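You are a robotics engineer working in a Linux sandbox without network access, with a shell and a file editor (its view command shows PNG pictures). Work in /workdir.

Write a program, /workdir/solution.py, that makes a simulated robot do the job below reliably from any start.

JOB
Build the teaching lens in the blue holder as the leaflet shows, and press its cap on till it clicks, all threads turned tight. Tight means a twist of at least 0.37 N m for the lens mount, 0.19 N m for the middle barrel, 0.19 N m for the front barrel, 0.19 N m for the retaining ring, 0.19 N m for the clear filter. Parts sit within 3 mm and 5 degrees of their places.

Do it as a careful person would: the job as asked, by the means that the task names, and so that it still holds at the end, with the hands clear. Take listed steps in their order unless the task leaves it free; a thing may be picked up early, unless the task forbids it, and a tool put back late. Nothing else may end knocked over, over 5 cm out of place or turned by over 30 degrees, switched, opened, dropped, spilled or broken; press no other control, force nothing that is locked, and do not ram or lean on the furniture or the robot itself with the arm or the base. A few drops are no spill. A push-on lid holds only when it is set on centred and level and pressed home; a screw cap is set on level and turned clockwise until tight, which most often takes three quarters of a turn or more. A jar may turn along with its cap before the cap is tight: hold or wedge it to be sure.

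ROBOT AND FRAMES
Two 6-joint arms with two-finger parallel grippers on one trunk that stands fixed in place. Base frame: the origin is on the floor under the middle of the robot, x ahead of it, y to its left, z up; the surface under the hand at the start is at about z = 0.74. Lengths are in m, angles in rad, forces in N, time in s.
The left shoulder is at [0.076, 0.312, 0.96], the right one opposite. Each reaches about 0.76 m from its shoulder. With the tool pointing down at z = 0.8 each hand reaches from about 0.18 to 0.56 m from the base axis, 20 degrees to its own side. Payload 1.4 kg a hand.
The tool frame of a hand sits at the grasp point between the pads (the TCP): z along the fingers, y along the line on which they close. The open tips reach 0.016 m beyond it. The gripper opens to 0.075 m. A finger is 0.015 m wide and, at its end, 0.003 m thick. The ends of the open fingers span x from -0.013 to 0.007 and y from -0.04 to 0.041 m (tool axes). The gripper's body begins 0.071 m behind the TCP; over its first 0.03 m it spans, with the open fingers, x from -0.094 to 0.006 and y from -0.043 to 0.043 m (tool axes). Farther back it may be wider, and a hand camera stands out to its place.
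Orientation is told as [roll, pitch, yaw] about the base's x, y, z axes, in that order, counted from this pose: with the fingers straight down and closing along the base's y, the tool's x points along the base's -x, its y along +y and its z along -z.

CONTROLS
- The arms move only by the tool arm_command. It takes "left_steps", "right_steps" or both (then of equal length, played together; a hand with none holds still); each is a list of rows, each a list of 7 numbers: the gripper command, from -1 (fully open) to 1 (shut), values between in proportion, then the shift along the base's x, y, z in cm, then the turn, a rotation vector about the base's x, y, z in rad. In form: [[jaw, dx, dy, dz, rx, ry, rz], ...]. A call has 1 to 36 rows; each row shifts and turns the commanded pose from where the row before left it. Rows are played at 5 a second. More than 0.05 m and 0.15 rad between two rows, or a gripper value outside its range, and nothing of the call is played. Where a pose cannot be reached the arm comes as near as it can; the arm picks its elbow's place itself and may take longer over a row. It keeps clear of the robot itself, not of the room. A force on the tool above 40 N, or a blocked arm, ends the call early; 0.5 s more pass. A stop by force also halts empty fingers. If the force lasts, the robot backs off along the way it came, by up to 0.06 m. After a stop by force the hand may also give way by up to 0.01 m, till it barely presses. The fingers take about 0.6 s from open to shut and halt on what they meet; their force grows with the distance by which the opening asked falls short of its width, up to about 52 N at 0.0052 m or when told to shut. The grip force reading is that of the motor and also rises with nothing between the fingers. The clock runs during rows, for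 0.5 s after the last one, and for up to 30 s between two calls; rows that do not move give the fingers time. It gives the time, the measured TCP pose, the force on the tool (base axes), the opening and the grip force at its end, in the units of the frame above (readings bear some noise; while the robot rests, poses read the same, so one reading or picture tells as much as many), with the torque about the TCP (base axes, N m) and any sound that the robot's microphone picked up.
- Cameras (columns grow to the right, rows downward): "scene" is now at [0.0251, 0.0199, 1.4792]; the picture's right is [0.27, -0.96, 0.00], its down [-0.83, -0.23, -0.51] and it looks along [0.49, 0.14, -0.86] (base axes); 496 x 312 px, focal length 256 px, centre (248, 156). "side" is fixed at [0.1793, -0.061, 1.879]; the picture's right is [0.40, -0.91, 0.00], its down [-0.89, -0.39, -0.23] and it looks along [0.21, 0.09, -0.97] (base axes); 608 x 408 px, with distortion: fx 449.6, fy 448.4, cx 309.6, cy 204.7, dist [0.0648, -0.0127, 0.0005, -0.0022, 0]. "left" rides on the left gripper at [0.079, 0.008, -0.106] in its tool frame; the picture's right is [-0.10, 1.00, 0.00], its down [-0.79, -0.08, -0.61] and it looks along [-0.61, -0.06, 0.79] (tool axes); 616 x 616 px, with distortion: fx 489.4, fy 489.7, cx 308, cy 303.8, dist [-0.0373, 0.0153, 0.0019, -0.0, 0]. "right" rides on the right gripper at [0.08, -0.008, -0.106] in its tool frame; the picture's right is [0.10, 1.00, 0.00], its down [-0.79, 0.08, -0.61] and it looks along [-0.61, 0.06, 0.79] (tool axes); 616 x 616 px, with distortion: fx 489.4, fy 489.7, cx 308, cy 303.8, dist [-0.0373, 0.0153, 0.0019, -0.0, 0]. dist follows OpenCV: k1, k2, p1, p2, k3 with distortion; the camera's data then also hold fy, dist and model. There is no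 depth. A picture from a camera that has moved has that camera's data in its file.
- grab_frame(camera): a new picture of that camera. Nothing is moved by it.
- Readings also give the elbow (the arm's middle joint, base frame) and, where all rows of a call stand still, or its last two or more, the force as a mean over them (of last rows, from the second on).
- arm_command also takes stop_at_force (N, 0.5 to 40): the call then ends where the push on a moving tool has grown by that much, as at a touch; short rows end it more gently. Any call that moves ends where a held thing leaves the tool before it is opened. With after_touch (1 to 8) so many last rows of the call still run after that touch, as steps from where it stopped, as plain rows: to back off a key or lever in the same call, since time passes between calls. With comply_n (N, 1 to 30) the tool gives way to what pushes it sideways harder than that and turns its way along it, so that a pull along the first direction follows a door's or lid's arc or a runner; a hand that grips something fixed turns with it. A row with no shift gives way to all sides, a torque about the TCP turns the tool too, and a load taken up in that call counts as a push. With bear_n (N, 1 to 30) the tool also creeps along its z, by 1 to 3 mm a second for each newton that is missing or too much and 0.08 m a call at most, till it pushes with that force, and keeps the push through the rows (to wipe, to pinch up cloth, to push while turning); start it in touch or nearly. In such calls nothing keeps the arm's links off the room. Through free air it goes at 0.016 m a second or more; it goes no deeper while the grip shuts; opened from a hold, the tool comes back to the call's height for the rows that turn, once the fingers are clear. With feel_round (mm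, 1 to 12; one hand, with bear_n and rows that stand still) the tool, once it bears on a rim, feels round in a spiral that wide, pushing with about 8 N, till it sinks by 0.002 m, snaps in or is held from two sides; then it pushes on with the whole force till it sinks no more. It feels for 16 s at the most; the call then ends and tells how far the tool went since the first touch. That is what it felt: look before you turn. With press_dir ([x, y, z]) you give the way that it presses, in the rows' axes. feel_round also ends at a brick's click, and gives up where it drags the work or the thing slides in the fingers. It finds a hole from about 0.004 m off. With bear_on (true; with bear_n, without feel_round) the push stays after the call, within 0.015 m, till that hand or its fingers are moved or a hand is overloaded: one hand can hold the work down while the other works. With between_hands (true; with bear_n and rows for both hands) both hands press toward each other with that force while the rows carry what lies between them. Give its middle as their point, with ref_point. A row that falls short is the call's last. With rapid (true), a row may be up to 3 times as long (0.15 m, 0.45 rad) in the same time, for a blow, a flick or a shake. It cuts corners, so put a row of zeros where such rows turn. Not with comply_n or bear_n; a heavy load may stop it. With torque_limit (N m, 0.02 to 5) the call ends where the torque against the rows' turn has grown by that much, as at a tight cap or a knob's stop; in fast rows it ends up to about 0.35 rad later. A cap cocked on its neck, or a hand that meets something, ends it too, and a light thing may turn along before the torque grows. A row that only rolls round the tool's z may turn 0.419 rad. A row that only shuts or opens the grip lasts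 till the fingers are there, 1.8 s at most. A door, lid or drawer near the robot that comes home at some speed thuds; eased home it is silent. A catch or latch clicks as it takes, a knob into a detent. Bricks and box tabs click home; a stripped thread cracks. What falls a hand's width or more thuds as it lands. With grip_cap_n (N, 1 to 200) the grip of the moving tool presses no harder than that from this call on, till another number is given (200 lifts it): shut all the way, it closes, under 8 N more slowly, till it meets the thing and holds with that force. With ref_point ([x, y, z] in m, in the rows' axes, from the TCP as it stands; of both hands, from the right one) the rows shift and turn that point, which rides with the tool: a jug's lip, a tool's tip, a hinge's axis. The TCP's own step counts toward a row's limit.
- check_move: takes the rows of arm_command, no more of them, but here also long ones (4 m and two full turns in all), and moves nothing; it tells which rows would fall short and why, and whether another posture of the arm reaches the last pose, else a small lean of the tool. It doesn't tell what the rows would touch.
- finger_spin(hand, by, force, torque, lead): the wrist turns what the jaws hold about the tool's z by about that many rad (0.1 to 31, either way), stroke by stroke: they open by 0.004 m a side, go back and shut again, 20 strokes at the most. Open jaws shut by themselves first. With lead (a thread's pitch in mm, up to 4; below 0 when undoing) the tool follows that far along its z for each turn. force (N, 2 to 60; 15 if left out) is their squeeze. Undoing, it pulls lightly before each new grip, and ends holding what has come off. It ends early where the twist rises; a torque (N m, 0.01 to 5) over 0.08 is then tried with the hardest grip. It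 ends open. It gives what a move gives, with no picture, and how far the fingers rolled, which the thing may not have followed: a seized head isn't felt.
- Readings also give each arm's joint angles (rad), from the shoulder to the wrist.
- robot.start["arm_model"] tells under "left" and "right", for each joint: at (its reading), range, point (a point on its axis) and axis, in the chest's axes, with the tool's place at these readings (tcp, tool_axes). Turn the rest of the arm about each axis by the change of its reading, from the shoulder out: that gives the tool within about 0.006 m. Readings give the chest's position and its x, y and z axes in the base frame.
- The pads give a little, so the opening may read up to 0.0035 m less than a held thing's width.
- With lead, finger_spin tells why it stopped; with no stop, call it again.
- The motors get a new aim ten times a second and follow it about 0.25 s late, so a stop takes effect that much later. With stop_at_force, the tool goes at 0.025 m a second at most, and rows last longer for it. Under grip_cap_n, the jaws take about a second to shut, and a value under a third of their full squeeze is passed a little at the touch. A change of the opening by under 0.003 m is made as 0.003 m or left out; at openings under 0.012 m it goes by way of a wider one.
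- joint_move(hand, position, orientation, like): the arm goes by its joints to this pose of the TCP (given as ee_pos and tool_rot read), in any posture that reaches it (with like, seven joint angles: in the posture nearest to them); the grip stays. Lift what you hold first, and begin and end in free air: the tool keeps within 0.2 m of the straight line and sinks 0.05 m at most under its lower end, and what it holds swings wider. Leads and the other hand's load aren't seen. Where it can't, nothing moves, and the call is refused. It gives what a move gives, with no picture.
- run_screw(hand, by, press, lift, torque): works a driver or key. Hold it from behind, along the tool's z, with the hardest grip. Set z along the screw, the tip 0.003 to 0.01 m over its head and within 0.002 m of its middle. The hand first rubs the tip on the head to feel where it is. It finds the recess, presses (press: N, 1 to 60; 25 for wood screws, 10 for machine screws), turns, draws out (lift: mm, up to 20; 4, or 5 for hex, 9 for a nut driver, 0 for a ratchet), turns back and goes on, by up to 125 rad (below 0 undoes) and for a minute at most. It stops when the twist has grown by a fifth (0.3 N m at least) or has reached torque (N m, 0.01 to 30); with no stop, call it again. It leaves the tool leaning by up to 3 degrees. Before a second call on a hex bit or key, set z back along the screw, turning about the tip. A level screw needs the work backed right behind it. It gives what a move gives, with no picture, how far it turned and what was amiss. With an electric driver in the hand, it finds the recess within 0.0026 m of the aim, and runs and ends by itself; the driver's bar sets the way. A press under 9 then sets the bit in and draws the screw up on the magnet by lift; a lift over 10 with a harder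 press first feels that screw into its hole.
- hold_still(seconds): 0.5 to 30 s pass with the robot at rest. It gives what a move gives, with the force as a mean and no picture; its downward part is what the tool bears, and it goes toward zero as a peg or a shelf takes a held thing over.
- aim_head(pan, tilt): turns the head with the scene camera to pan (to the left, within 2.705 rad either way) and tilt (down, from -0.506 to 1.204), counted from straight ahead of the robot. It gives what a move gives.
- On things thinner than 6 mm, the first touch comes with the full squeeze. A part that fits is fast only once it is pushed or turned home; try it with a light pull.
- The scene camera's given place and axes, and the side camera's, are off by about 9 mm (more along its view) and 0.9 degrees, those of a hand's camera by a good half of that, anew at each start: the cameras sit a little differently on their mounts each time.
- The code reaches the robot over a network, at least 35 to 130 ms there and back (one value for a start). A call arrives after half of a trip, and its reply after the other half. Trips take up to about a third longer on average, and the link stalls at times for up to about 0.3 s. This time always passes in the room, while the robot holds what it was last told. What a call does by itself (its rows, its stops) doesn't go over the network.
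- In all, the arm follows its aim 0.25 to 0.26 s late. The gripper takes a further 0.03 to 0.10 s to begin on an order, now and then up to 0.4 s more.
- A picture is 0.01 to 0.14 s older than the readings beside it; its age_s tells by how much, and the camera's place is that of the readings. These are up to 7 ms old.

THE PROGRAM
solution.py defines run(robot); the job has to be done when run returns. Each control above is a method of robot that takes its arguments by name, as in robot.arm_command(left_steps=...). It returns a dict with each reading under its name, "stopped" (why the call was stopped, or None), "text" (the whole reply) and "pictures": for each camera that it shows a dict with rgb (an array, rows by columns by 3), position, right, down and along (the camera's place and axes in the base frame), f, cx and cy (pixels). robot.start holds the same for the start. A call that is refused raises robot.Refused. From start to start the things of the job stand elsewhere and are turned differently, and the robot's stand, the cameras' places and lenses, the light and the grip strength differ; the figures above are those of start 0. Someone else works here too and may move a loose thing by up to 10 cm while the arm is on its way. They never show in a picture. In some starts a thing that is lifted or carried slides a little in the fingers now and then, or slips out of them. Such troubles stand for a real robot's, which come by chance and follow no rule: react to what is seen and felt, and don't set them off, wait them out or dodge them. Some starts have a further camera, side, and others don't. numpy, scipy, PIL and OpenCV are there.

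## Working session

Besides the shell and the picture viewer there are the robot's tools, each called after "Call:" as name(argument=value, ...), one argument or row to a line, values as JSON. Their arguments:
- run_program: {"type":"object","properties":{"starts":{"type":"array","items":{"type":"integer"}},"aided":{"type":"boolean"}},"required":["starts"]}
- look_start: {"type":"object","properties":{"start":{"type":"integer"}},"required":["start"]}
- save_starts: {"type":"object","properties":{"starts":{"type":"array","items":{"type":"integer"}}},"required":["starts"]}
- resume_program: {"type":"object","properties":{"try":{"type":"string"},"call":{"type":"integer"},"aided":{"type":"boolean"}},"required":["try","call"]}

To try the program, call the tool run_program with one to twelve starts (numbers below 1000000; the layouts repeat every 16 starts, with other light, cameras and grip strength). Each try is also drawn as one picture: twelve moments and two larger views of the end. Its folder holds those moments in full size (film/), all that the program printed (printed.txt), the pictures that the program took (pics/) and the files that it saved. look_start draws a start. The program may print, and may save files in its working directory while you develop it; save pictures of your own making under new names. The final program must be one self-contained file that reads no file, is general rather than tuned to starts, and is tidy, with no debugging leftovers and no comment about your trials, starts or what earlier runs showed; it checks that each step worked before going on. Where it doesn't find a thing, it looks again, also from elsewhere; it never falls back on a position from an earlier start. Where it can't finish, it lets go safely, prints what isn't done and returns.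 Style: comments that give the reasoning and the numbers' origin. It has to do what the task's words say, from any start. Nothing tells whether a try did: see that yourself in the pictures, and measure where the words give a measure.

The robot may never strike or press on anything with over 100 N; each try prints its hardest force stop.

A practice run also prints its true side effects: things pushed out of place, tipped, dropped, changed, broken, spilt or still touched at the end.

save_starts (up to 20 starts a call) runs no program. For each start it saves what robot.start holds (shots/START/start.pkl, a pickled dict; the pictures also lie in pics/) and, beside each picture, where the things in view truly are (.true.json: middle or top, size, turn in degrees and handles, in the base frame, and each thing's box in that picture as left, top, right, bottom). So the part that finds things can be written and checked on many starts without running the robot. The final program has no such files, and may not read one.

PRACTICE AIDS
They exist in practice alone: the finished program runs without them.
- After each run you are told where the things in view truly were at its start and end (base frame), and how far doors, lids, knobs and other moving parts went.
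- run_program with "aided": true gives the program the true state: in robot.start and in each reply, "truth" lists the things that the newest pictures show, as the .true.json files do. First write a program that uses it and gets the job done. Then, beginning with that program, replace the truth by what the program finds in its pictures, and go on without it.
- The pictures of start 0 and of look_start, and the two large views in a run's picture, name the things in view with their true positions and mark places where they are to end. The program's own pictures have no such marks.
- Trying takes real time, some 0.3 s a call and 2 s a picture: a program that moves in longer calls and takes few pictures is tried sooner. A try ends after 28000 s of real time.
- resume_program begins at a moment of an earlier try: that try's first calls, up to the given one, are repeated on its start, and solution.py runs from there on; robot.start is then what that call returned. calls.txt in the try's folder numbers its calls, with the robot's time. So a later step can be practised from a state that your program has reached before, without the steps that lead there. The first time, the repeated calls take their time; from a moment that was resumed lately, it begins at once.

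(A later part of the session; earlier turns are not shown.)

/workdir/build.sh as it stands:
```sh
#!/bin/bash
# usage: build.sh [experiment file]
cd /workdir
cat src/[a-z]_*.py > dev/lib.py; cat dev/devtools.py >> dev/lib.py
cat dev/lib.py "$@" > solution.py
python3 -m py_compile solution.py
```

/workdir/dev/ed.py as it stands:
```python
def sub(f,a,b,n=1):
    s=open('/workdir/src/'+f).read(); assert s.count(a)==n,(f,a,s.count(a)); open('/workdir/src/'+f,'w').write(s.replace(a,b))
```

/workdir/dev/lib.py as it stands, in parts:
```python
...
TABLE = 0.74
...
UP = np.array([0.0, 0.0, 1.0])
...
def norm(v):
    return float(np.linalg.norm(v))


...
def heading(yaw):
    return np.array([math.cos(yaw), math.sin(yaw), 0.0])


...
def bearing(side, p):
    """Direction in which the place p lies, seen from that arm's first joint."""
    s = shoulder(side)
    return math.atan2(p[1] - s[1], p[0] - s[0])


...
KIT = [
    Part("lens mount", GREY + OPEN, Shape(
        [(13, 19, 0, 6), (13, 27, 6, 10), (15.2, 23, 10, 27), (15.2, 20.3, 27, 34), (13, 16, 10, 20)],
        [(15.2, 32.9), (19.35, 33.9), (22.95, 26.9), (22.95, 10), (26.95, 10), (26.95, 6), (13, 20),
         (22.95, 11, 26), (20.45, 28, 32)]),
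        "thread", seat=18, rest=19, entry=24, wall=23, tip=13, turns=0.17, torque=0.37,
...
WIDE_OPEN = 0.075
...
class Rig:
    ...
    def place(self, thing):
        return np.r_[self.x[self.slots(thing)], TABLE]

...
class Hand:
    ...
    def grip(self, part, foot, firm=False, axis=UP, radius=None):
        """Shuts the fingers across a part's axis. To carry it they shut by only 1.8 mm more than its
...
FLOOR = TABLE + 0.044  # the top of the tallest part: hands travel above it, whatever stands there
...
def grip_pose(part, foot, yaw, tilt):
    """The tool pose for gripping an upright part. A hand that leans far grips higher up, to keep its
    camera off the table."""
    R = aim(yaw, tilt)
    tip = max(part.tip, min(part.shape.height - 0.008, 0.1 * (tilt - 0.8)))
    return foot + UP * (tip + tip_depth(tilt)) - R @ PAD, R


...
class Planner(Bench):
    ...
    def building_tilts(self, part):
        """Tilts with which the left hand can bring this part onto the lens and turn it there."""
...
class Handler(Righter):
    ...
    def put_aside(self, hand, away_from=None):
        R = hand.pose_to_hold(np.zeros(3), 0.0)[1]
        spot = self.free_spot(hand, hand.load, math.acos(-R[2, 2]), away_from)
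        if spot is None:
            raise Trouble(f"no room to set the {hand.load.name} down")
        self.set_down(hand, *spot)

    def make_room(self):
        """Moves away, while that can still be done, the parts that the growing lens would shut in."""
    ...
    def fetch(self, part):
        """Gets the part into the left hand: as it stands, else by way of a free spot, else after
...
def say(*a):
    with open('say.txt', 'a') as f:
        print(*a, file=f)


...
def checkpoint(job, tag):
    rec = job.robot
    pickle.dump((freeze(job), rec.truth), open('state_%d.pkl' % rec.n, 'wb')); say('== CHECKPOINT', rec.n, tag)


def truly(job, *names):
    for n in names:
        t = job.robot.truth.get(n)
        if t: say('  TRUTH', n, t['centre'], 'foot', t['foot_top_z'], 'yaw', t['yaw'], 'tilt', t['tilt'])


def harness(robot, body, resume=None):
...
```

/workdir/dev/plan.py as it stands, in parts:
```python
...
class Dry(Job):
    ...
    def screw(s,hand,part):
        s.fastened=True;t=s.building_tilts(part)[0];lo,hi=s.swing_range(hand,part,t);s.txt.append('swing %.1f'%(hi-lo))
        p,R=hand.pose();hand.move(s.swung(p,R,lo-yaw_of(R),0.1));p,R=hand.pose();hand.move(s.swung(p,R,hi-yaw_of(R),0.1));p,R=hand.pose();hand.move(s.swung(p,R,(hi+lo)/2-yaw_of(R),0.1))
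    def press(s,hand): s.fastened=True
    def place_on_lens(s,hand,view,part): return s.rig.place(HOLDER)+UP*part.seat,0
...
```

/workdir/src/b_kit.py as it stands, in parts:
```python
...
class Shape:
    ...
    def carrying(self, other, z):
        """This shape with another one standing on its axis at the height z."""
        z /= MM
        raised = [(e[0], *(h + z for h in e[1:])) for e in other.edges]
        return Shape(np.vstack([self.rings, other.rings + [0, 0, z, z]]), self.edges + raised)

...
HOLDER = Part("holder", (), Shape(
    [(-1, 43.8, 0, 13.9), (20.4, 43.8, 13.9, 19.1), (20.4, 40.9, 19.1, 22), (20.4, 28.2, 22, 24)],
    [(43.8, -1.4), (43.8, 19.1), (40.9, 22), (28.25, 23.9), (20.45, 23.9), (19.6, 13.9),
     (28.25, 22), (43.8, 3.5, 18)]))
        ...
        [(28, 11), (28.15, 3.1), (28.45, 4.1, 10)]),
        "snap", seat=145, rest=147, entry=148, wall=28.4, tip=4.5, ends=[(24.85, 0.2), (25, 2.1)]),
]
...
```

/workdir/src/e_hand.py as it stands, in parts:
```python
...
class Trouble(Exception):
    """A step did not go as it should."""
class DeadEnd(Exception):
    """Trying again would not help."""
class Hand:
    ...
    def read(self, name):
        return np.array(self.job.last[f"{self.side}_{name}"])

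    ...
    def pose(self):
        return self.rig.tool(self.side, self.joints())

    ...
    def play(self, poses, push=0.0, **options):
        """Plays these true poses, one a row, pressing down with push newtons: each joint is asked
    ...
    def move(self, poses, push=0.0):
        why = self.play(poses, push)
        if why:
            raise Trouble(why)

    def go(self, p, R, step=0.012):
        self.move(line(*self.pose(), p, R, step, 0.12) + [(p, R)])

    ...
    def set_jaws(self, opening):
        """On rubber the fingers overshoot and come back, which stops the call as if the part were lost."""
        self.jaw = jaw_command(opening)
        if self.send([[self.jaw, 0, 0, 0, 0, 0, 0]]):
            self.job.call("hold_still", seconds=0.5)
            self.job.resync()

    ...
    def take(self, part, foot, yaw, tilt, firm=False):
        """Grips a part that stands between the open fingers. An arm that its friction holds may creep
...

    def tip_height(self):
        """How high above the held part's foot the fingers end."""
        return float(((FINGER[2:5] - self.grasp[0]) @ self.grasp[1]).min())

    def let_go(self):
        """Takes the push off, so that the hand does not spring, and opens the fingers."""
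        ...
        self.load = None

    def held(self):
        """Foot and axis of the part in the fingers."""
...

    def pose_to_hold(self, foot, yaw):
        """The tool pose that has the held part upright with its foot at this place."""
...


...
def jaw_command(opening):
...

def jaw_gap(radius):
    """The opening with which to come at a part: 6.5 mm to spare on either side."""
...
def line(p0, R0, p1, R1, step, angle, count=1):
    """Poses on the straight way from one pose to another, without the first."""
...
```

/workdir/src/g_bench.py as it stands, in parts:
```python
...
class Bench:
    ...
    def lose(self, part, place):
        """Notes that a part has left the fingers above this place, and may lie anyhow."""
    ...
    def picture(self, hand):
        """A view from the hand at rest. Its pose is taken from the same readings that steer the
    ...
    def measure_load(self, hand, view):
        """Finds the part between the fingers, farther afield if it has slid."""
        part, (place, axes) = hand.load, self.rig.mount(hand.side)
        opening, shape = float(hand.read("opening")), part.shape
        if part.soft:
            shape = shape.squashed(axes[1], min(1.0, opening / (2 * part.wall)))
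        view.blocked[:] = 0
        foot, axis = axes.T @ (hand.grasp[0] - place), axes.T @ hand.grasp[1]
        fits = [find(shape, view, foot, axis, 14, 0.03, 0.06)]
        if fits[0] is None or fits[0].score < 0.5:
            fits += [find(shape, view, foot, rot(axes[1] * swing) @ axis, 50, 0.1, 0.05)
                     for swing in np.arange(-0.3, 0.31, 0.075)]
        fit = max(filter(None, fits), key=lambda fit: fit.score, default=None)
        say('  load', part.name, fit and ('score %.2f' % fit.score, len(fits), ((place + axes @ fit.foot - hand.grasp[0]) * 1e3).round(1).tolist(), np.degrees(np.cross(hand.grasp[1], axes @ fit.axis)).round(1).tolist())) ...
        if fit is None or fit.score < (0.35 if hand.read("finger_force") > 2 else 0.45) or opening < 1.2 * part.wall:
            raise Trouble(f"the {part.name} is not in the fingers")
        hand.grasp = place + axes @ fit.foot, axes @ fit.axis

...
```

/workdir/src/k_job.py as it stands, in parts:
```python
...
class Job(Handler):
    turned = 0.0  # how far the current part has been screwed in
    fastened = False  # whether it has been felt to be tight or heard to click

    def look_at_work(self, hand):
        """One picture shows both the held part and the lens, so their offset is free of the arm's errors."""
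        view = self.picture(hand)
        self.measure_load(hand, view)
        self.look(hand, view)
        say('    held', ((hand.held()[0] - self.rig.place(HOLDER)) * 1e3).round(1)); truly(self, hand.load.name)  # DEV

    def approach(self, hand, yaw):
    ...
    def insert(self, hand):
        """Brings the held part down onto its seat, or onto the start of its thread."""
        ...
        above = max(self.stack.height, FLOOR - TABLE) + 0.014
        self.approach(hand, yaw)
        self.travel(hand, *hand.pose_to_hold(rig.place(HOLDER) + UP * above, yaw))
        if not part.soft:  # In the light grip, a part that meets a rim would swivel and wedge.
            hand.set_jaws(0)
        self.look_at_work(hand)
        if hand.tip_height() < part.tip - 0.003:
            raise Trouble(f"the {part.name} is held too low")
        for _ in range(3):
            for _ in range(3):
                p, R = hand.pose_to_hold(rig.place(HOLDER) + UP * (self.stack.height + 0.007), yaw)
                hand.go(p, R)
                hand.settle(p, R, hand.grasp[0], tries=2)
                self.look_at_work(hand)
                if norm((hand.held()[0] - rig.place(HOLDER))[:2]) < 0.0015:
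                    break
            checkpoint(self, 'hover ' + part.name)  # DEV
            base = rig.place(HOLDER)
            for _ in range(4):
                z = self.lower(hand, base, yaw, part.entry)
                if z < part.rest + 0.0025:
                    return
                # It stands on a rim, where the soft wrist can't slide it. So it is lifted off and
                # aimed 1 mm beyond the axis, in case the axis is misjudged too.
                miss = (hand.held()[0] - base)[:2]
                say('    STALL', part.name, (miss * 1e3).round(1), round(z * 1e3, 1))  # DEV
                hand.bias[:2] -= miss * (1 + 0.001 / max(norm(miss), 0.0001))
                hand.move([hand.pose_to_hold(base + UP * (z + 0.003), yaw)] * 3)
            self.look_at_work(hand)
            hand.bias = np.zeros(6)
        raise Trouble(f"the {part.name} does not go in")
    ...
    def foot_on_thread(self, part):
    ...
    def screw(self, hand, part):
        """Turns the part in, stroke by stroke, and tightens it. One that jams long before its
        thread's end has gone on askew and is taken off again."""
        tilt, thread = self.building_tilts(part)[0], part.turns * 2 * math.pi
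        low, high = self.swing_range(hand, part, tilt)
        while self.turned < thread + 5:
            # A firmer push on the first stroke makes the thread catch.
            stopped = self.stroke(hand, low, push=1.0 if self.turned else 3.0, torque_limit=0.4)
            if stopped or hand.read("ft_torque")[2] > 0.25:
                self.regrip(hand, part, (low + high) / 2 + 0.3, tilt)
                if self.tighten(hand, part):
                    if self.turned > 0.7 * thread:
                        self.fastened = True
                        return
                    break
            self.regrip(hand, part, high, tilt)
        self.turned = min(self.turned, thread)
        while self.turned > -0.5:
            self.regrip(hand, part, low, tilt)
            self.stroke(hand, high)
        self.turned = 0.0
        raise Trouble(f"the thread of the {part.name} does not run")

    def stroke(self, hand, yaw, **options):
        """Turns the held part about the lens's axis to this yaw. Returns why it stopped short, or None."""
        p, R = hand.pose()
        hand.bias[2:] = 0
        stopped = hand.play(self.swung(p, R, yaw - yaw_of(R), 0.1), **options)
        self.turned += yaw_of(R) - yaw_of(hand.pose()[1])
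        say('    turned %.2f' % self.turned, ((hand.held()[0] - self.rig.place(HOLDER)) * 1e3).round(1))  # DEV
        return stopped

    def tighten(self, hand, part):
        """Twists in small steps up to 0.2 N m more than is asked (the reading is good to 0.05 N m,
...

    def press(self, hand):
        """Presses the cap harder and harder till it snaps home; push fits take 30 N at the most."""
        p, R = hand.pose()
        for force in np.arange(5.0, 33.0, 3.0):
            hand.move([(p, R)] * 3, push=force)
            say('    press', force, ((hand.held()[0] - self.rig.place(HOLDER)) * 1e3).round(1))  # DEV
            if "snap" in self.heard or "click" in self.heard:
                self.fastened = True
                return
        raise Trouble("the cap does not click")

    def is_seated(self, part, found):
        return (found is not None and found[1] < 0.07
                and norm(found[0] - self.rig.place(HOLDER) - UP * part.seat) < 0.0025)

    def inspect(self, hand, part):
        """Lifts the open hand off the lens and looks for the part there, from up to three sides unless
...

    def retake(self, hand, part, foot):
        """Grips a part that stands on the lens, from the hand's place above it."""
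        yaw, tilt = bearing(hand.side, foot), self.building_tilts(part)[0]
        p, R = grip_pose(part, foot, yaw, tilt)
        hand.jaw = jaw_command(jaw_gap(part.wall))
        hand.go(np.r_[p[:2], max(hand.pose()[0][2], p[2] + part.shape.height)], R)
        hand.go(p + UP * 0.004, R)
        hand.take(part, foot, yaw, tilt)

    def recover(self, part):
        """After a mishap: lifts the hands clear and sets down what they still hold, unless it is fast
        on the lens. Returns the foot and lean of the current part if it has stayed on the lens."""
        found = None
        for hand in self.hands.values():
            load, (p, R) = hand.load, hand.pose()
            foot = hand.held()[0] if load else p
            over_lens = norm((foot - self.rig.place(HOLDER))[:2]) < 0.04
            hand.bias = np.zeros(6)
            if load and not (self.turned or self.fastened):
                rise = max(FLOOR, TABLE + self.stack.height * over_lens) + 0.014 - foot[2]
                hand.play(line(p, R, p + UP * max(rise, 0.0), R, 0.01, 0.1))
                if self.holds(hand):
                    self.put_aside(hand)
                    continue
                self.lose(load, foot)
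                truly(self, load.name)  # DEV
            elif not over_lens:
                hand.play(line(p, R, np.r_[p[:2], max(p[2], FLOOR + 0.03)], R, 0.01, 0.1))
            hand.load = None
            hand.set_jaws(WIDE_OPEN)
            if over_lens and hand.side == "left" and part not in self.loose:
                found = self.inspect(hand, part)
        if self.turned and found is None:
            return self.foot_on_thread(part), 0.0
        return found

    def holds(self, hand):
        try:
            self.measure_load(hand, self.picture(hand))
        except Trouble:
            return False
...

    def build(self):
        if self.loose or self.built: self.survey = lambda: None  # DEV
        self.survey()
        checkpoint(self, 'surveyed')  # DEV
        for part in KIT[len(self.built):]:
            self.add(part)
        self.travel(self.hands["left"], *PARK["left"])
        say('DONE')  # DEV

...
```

```bash
cd /workdir; n=$(grep -n "hover front barrel" runs/032_start124/say.txt | head -1 | cut -d: -f1); sed -n "$((n-6)),$((n+50))p" runs/032_start124/say.txt | cut -c1-230
```

```text
#582 t=801 l rows 2 p [0.5177 0.0841 0.8877] yaw 0.16 F [0.5, 0.2, -0.4] T [0.02, 0.02, 0.01] op 0.0575 16.6   
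#584 picture left
  load front barrel ('score 0.70', 1, [-0.1, 0.0, 0.0], [-0.0, -0.0, 0.0])
  seen holder ('score 0.59 share 0.41', [1.2, 0.6, -0.6])
    held [ -0.1  -1.4 112.1]
  TRUTH front barrel [0.519, 0.089, 0.874] foot [0.852, 0.897] yaw 133.0 tilt 0
== CHECKPOINT 584 hover front barrel
    foot [ -0.1  -1.4 112.1]
#585 t=804 l rows 2 p [0.5199 0.0851 0.8815] yaw 0.16 F [0.6, -0.4, -0.7] T [-0.01, 0.01, 0.01] op 0.0575 17.3   
    foot [  1.8   0.6 105.6]
#586 t=805 l rows 2 p [0.5185 0.0846 0.8756] yaw 0.16 F [-0.4, 0.7, -0.8] T [0.04, 0.05, -0.02] op 0.0575 16.8   
    foot [ 0.7  0.6 99.4]
#587 t=806 l rows 2 p [0.5182 0.0859 0.8693] yaw 0.16 F [2.7, -1.7, -1.1] T [0.0, 0.06, 0.01] op 0.0575 16.5   
    foot [ 0.1  1.5 93.8]
#588 t=807 l rows 2 p [0.517  0.0842 0.8634] yaw 0.16 F [0.0, -0.6, -2.2] T [0.0, 0.0, 0.03] op 0.0575 16.8   
    foot [-0.8  0.  87.8]
#589 t=808 l rows 2 p [0.5182 0.0836 0.8587] yaw 0.16 F [-0.7, -1.1, -1.2] T [0.23, 0.09, 0.03] op 0.0575 16.4   
    foot [ 0.5 -0.5 83.4]
#590 t=808 l rows 2 p [0.5184 0.0839 0.8587] yaw 0.16 F [-0.2, 0.3, 2.1] T [0.11, 0.06, 0.01] op 0.0575 16.5   
    foot [ 0.5 -0.6 83.3]
#591 t=809 l rows 2 p [0.5181 0.0838 0.858 ] yaw 0.16 F [-5.4, 1.8, 1.5] T [0.0, -0.05, 0.0] op 0.0575 16.2   
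    foot [ 0.1 -1.  82.6]
#592 t=810 l rows 2 p [0.5185 0.0838 0.8588] yaw 0.16 F [-1.5, 0.2, 2.3] T [-0.05, -0.05, 0.02] op 0.0575 16.4   
    foot [ 0.5 -0.5 83.1]
#593 t=811 l rows 2 p [0.5183 0.0833 0.8588] yaw 0.16 F [-4.1, 2.4, 0.4] T [0.01, -0.03, 0.0] op 0.0575 16.0   
    foot [ 0.1 -1.1 82.9]
#594 t=812 l rows 2 p [0.518  0.084  0.8579] yaw 0.16 F [0.6, -0.6, 4.2] T [-0.13, -0.09, -0.02] op 0.0575 16.5   
    foot [ 0.4 -1.  83.2]
#595 t=813 l rows 2 p [0.5179 0.0839 0.8587] yaw 0.16 F [2.3, -1.9, 3.9] T [0.08, 0.01, 0.0] op 0.0575 16.8   
    foot [ 0.1 -1.1 83.3]
#596 t=814 l rows 1 p [0.5184 0.0838 0.8587] yaw 0.16 F [-1.35, 0.57, 3.69] T [0.06, 0.0, 0.03] op 0.057 55.2   
#597 t=818 l rows 18 p [0.5122 0.0938 0.8421] yaw -1.64 F [-0.7, -0.6, 1.2] T [0.05, -0.12, -0.01] op 0.057 54.6 {'torque_limit': 0.4}  
    turned 1.80 [-13.2   6.   66.1]
#598 t=819 l rows 2 p [0.5244 0.0876 0.858 ] yaw -1.64 F [4.1, -0.8, 5.7] T [0.11, 0.54, -0.04] op 0.057 54.8   
#599 t=820 l rows 1 p [0.5222 0.0905 0.8495] yaw -1.65 F [1.53, -0.35, 2.15] T [-0.03, -0.05, 0.03] op 0.071 0.6   
#600 t=825 l rows 19 p [0.5181 0.0833 0.8633] yaw 0.76 F [-0.2, -0.6, 0.3] T [-0.03, 0.02, -0.05] op 0.071 0.1   
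#601 t=826 l rows 2 p [0.5178 0.0833 0.8587] yaw 0.76 F [-0.8, -0.3, -0.5] T [0.01, 0.0, 0.0] op 0.071 0.1   
#602 t=826 l rows 2 p [0.5199 0.0826 0.8595] yaw 0.76 F [-0.4, 1.0, 0.1] T [-0.01, 0.01, -0.04] op 0.071 0.1   
#603 t=828 l rows 1 p [0.521  0.0809 0.8596] yaw 0.76 F [0.58, 0.03, 0.81] T [0.01, 0.18, 0.07] op 0.0573 56.7   
#604 t=833 l rows 24 p [0.5179 0.0899 0.8509] yaw -1.63 F [4.4, -1.5, 0.7] T [0.24, 0.73, 0.05] op 0.0573 57.0 {'torque_limit': 0.4}  
    turned 4.19 [-3.2  1.8 74.6]
#605 t=834 l rows 2 p [0.5246 0.0865 0.8586] yaw -1.62 F [-1.9, 0.2, 0.2] T [-0.03, 0.13, -0.03] op 0.0573 56.7   
#606 t=835 l rows 1 p [0.5203 0.0892 0.8557] yaw -1.62 F [0.38, -0.61, 0.47] T [-0.02, -0.02, 0.02] op 0.0703 0.0   
#607 t=840 l rows 19 p [0.518  0.0821 0.8608] yaw 0.76 F [-3.3, 1.6, -1.1] T [-0.05, -0.02, 0.0] op 0.0703 0.1   
#608 t=840 l rows 2 p [0.519  0.0828 0.8578] yaw 0.76 F [-0.3, -0.3, -0.3] T [-0.02, -0.01, -0.01] op 0.0703 0.1   
#609 t=842 l rows 1 p [0.5216 0.0806 0.8569] yaw 0.76 F [-0.17, 0.17, 0.06] T [0.01, -0.2, -0.03] op 0.0575 57.0   
#610 t=848 l rows 24 p [0.5225 0.0884 0.8538] yaw -1.62 F [1.0, 0.7, 1.4] T [0.13, 0.66, 0.02] op 0.0575 57.0 {'torque_limit': 0.4}  
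    turned 6.57 [ 2.2 -0.6 79.6]
#611 t=848 l rows 2 p [0.5251 0.088  0.8562] yaw -1.62 F [4.1, -2.2, 0.7] T [0.18, 0.76, -0.04] op 0.0575 57.3   
#612 t=849 l rows 1 p [0.5233 0.0887 0.8547] yaw -1.62 F [2.06, -0.9, 0.25] T [-0.01, 0.01, 0.02] op 0.0705 0.1   
#613 t=854 l rows 19 p [0.5193 0.0827 0.8618] yaw 0.76 F [0.2, 0.0, 0.5] T [-0.01, 0.03, -0.03] op 0.0705 0.1   
#614 t=855 l rows 2 p [0.5192 0.0833 0.8578] yaw 0.76 F [0.1, -0.6, 0.8] T [-0.03, 0.02, 0.0] op 0.0705 0.0   
#615 t=856 l rows 2 p [0.5179 0.0834 0.8561] yaw 0.76 F [1.2, -0.3, 0.6] T [-0.01, 0.0, 0.04] op 0.0705 0.2   
#616 t=857 l rows 2 p [0.5194 0.0831 0.8599] yaw 0.77 F [0.7, -0.2, -0.6] T [-0.01, 0.01, 0.02] op 0.0705 0.1   
#617 t=858 l rows 2 p [0.5193 0.0813 0.8587] yaw 0.76 F [-1.8, 0.9, -0.1] T [-0.04, 0.04, -0.02] op 0.0705 0.0   
#618 t=859 l rows 1 p [0.5204 0.0804 0.8584] yaw 0.76 F [1.07, -0.53, 0.47] T [0.05, 0.14, 0.0] op 0.0575 56.9   
#619 t=864 l rows 24 p [0.5187 0.0911 0.8505] yaw -1.62 F [-4.2, 1.4, 1.3] T [-0.04, 0.14, 0.07] op 0.0575 56.9 {'torque_limit': 0.4}  
```

```bash
cd /workdir/dev; python3 - <<'EOF'
from ed import sub
sub('g_bench.py','''        if fits[0] is None or fits[0].score < 0.5:
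''','''        if fits[0] is None or fits[0].score < 0.5 or norm(fits[0].foot - foot) > 0.002:
''')
sub('g_bench.py','''        """Finds the part between the fingers, farther afield if it has slid."""''','''        """Finds the part between the fingers. If it has slid, it may also have swivelled on the pads."""''')
sub('b_kit.py','seat=145, rest=147, entry=148','seat=145, rest=146, entry=148')
sub('k_job.py','''    fastened = False  # whether it has been felt to be tight or heard to click
''','''    tight = False  # whether it has been felt to be tight

    def is_fastened(self, part):
        return self.tight or part.fit == "snap" and ("snap" in self.heard or "click" in self.heard)
''')
sub('k_job.py','''        for _ in range(3):
            for _ in range(3):
                p, R = hand.pose_to_hold(rig''','''        # It is in when it is lower than half way from rim to rest; the pads yield 0.8 mm to the push.
        limit = (part.rest + part.entry) / 2 - 0.0008
        for _ in range(3):
            for _ in range(3):
                p, R = hand.pose_to_hold(rig''')
sub('k_job.py','''                if z < part.rest + 0.0025:
                    return
''','''                if z < min(limit, part.rest + 0.0025):
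                    return
                limit += 0.0005  # The height may be misjudged by a millimetre.
''')
sub('k_job.py','''                        self.fastened = True
                        return
                    break
''','''                        self.tight = True
                        return
                    break
''')
sub('k_job.py','''        say('    turned %.2f' % self.turned, ((hand.held()[0] - self.rig.place(HOLDER)) * 1e3).round(1))  # DEV
''','''        say('    turned %.2f' % self.turned, ((hand.held()[0] - self.rig.place(HOLDER)) * 1e3).round(1))  # DEV
        if norm((hand.held()[0] - self.rig.place(HOLDER))[:2]) > 0.007:
            raise Trouble(f"the {hand.load.name} has wandered off its thread")
''')
s=open('/workdir/src/k_job.py').read()
a=s.index('    def press(self'); b=s.index('    def is_seated')
s=s[:a]+'''    def press(self, hand, part):
        """Presses the cap harder and harder, till it snaps home or the fingers begin to slide down on
        it. Push fits take 30 N at the most."""
        p, R = hand.pose()
        for force in np.arange(5.0, 33.0, 3.0):
            hand.move([(p, R)] * 3, push=force)
            say('    press', force, ((hand.held()[0] - self.rig.place(HOLDER)) * 1e3).round(1))  # DEV
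            if self.is_fastened(part):
                return
            if hand.held()[0][2] < TABLE + part.seat - 0.005:
                break
        hand.move([hand.pose()] * 3)
        raise Trouble("the cap does not click")

'''+s[b:]
a=s.index('    def retake(self'); b=s.index('    def build(self')
s=s[:a]+'''    def retake(self, hand, part, foot):
        """Grips a part that stands on the lens, from the hand's place above it."""
        yaw, tilt = bearing(hand.side, foot), self.building_tilts(part)[0]
        p, R = grip_pose(part, foot, yaw, tilt)
        hand.jaw = jaw_command(jaw_gap(part.wall))
        hand.go(np.r_[p[:2], max(hand.pose()[0][2], p[2] + part.shape.height)], R)
        hand.go(p + UP * 0.004, R)
        hand.take(part, foot, yaw, tilt, firm=bool(self.turned))

    def holds(self, hand):
        try:
            self.measure_load(hand, self.picture(hand))
        except Trouble:
            return False
        return True

    def recover(self, part):
        """After a mishap: lifts the hands clear and sets down what they still hold, unless it is fast
        on the lens. Returns the foot and lean of the current part if it has stayed on the lens."""
        found = None
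        felt = (self.foot_on_thread(part), 0.0) if self.turned else None  # in case it doesn't show
        for hand in self.hands.values():
            load, (p, R) = hand.load, hand.pose()
            foot = hand.held()[0] if load else p
            over_lens = norm((foot - self.rig.place(HOLDER))[:2]) < 0.04
            hand.bias = np.zeros(6)
            if load and hand.lift(max(FLOOR, TABLE + self.stack.height * over_lens) + 0.014 - foot[2]):
                felt = None
                if self.holds(hand):
                    self.turned = 0.0
                    self.put_aside(hand)
                    continue
                self.lose(load, foot)
                truly(self, load.name)  # DEV
            elif load:
                felt = felt or over_lens and (foot, 0.0)
                hand.let_go()
            hand.load = None
            if not over_lens:
                p, R = hand.pose()
                hand.play(line(p, R, np.r_[p[:2], max(p[2], FLOOR + 0.03)], R, 0.01, 0.1))
            hand.set_jaws(WIDE_OPEN)
            if over_lens and hand.side == "left" and part not in self.loose:
                found = self.inspect(hand, part)
        return found or felt or None

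    def fit(self, part, found):
        """Fits the part, from the table or from where it was found on the lens."""
        hand = self.hands["left"]
        if found is None:
            self.turned = 0.0
            self.make_room()
            self.fetch(part)
        else:
            self.retake(hand, part, found[0])
        if not self.turned:
            self.heard = ""
            self.insert(hand)
        if part.fit == "thread":
            self.screw(hand, part)
        elif part.fit == "snap":
            self.press(hand, part)
        hand.let_go()
        return self.inspect(hand, part)

    def add(self, part):
        """Tries until the part is in place. A loose part that has been felt to reach its seat counts
        as seated unless a picture shows otherwise."""
        self.turned, self.tight, self.heard = 0.0, False, ""
        found, mishap = None, False
        for _ in range(16):
            try:
                found = self.recover(part) if mishap else self.fit(part, found)
            except Trouble as trouble:
                print(f"Trouble: {trouble}")
                say('TROUBLE', trouble, [(h.load.name, h.held()[0]) for h in self.hands.values() if h.load])  # DEV
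                mishap = True
                continue
            if self.is_fastened(part) or part.fit == "loose" and (self.is_seated(part, found) or not (found or mishap)):
                self.built.append(part)
                self.stack = self.stack.carrying(part.shape, part.seat)
                checkpoint(self, 'built ' + part.name)  # DEV
                return
            mishap = False
        raise DeadEnd(f"the {part.name} could not be fitted")

'''+s[b:]
open('/workdir/src/k_job.py','w').write(s)
sub('e_hand.py','''    def tip_height(self):''','''    def lift(self, rise):
        """Raises the hand, unless a light pull (12 mm give about 5 N) shows that what it holds is fast."""
        p, R = self.pose()
        self.play([(p + UP * 0.012, R)] * 4)
        if self.pose()[0][2] < p[2] + 0.005:
            return False
        self.play(line(*self.pose(), p + UP * max(rise, 0.012), R, 0.01, 0.1))
        return True

    def tip_height(self):''')
EOF
sed -i 's/s.fastened=True;t=/s.tight=True;t=/; s/def press(s,hand): s.fastened=True/def press(s,hand,part): s.tight=True/' plan.py; grep -n "fastened" ../src/*.py
```

```text
../src/k_job.py:9:    def is_fastened(self, part):
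../src/k_job.py:151:            if self.is_fastened(part):
../src/k_job.py:259:            if self.is_fastened(part) or part.fit == "loose" and (self.is_seated(part, found) or not (found or mishap)):
```

```bash
cd /workdir; cat > dev/z5.py <<'EOF'
# from a checkpoint on, with the first descent of each part aimed 2.4 mm off
RESUME = ('044_start155', 872)
class Stall(Job):
    shifted = None
    def lower(self, hand, base, yaw, entry):
        if entry and self.shifted is not hand.load:
            self.shifted = hand.load; d = np.array([-0.58, -0.82, 0]) if hand.load.fit == 'thread' else np.array([0.1, 1, 0]); base += d * (0.002 if hand.load.fit == 'thread' else 0.0012)
            say('    INJECT', hand.load.name, d.round(2)); return Job0.lower(self, hand, base + d * 0.0012, yaw, entry)
        return Job0.lower(self, hand, base, yaw, entry)
Job0, Job = Job, Stall
def run(robot):
    harness(robot, Job.build, RESUME)
EOF
./build.sh dev/z5.py
```

```text
(no output)
```

Call:
resume_program(
  try="044_start155",
  call=872,
  aided=true,
)

```text
start 155: the program ran to its end; ended at 1576 s after 190 calls; force stops 0; side effects: none; picture: runs/045_start155/film.png
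truly, at the start (base frame, m): small lens cell middle [0.553, 0.078, 0.752], turned -104.0 degrees; aperture ring middle [0.443, 0.099, 0.749], turned 62.0 degrees; iris unit middle [0.559, 0.334, 0.749], turned -134.0 degrees; flat lens cell middle [0.538, -0.206, 0.747], turned -64.0 degrees; focus ring middle [0.333, 0.621, 0.752], turned -81.0 degrees; large lens cell middle [0.593, 0.236, 0.75], turned -162.0 degrees; lens mount middle [0.342, 0.088, 0.757], turned 134.0 degrees; middle barrel middle [0.389, -0.069, 0.76], turned 34.0 degrees; front barrel middle [0.631, 0.046, 0.762], turned 90.0 degrees; retaining ring middle [0.567, -0.079, 0.751], turned -114.0 degrees; clear filter middle [0.421, 0.188, 0.745], turned -85.0 degrees; front cap middle [0.671, -0.156, 0.746], turned 35.0 degrees
truly, at the end (base frame, m): small lens cell middle [0.52, 0.14, 0.79], turned -82.0 degrees; aperture ring middle [0.52, 0.14, 0.777], turned 54.0 degrees; flat lens cell middle [0.521, 0.14, 0.839], turned -8.0 degrees; focus ring middle [0.52, 0.141, 0.807], turned -150.0 degrees; large lens cell middle [0.52, 0.14, 0.862], turned -174.0 degrees; lens mount middle [0.52, 0.14, 0.775], turned 125.0 degrees; middle barrel middle [0.52, 0.14, 0.806], turned 97.0 degrees; front barrel middle [0.52, 0.14, 0.842], turned 116.0 degrees; retaining ring middle [0.52, 0.14, 0.869], turned -30.0 degrees; clear filter middle [0.52, 0.14, 0.883], turned 70.0 degrees; front cap middle [0.52, 0.14, 0.892], turned 82.0 degrees
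```

```bash
cd /workdir; grep -E "CHECKPOINT|TROUBLE|STALL|INJECT|LOOSEN|ERROR|TIME|set right|examine|turned|press|load " runs/045_start155/say.txt | cut -c1-130 | sed 's/== CHECKPOINT//' | tr '\n' ';' | sed 's/  */ /g'
```

```text
 872 surveyed; load clear filter ('score 0.66', 1, [-0.8, 0.3, -0.1], [0.1, -0.1, -0.0]); load clear filter ('score 0.65', 10, [1.6, 0.0, 3.5], [0.1, 4.4, -0.1]); load clear filter ('score 0.65', 1, [-0.0, 0.0, 0.1], [-0.1, 0.0, 0.1]); load clear filter ('score 0.64', 1, [0.0, 0.0, -0.0], [0.0, 0.0, -0.0]); 902 hover clear filter; INJECT clear filter [-0.58 -0.82 0. ]; turned 1.82 [ -1. -4.6 140. ]; turned 4.23 [ -0.1 -0.4 139. ]; turned 6.63 [ 0.4 -0.7 137.8]; turned 9.04 [ 0.9 1.2 138.2]; turned 11.43 [ 0.7 0.6 138.1]; turned 13.83 [ 0.4 -0.4 137.9]; turned 16.23 [ 0.6 0.9 137.5]; turned 16.77 [ 1.6 1.5 137.3]; 985 built clear filter; load front cap ('score 0.78', 1, [-0.8, 0.0, 0.2], [-0.0, -0.8, 0.0]); load front cap ('score 0.80', 1, [0.1, -0.0, -0.2], [0.0, 0.2, -0.0]); load front cap ('score 0.79', 1, [-0.9, -0.5, 0.3], [0.0, -0.6, -0.0]); load front cap ('score 0.76', 1, [-0.1, -0.0, 0.2], [0.0, -0.2, -0.0]); load front cap ('score 0.73', 1, [0.2, 0.1, -0.3], [-0.0, 0.1, 0.0]); 1045 hover front cap; INJECT front cap [0.1 1. 0. ]; press 5.0 [ -0.2 1. 144.5]; press 8.0 [ -0.4 0.8 143.7]; press 11.0 [ -0.9 1. 142.7]; press 14.0 [ -1.9 1.4 141.8]; press 17.0 [ -2.2 1.3 140.3]; 1061 built front cap;TIME wall 445 cpu 12 {'arm_command': 392, 'hold_still': 20, 'grab_frame': 23};
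```

```bash
cd /workdir/dev; python3 - <<'EOF'
from ed import sub
sub('k_job.py','while self.turned < thread + 5:','while self.turned < thread + 8:  # It may take a few strokes to catch.')
EOF
cat > z6.py <<'EOF'
# the whole job, with faults put in now and then
class Faulty(Job):
    fault = None
    def add(self, part):
        r = self.rng.random()
        kinds = {'thread': ['stroke', 'seated', 'regrip', 'miss'], 'loose': ['seated'], 'snap': ['aside', 'aside', 'seated', 'late']}[part.fit]
        if part.name == 'clear filter': kinds = ['aside', 'aside', 'stroke', 'miss']
        self.fault = kinds[self.rng.integers(len(kinds))] if r < (1 if part in KIT[-2:] else 0.3 if part.fit == 'thread' else 0.08) else None
        Job0.add(self, part)
    def due(self, kind, part):
        if self.fault == kind:
            self.fault = None; say('    INJECT', kind, part.name); return True
    def lower(self, hand, base, yaw, entry):
        if entry and self.due('aside', hand.load):
            Job0.lower(self, hand, base + heading(self.rng.uniform(0, 6.28)) * self.rng.uniform(0.003, 0.006), yaw, entry); return hand.load.rest - 0.001
        return Job0.lower(self, hand, base, yaw, entry)
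    def insert(self, hand):
        Job0.insert(self, hand)
        if self.due('seated', hand.load): raise Trouble('put in')
    def stroke(self, hand, yaw, **options):
        r = Job0.stroke(self, hand, yaw, **options)
        if self.due('stroke', hand.load): raise Trouble('put in')
        return r
    def press(self, hand, part):
        Job0.press(self, hand, part)
        if self.due('late', part): hand.move([hand.pose()] * 3); raise Trouble('put in')
    def regrip(self, hand, part, yaw, tilt):
        if self.due('regrip', part): hand.let_go(); raise Trouble('put in')
        if self.due('miss', part):
            hand.let_go(); p, R = hand.pose(); hand.go(p + UP * (part.shape.height + 0.022), R); hand.grip(part, self.foot_on_thread(part), True)
        Job0.regrip(self, hand, part, yaw, tilt)
Job0, Job = Job, Faulty
def run(robot):
    Faulty.rng = np.random.default_rng(int(robot.start['pictures']['scene']['rgb'].astype(int).sum()))
    harness(robot, Job.build)
EOF
cd ..; ./build.sh dev/z6.py; cd dev; export OMP_NUM_THREADS=1 OPENBLAS_NUM_THREADS=1; python3 plan.py "[3,9]" "[0]"
```

```text
3/0 ok 26s leaf 73  parts 19  swing 1.6 | 4
9/0 ok 25s leaf 40  parts 17  swing 2.3 | 5
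```

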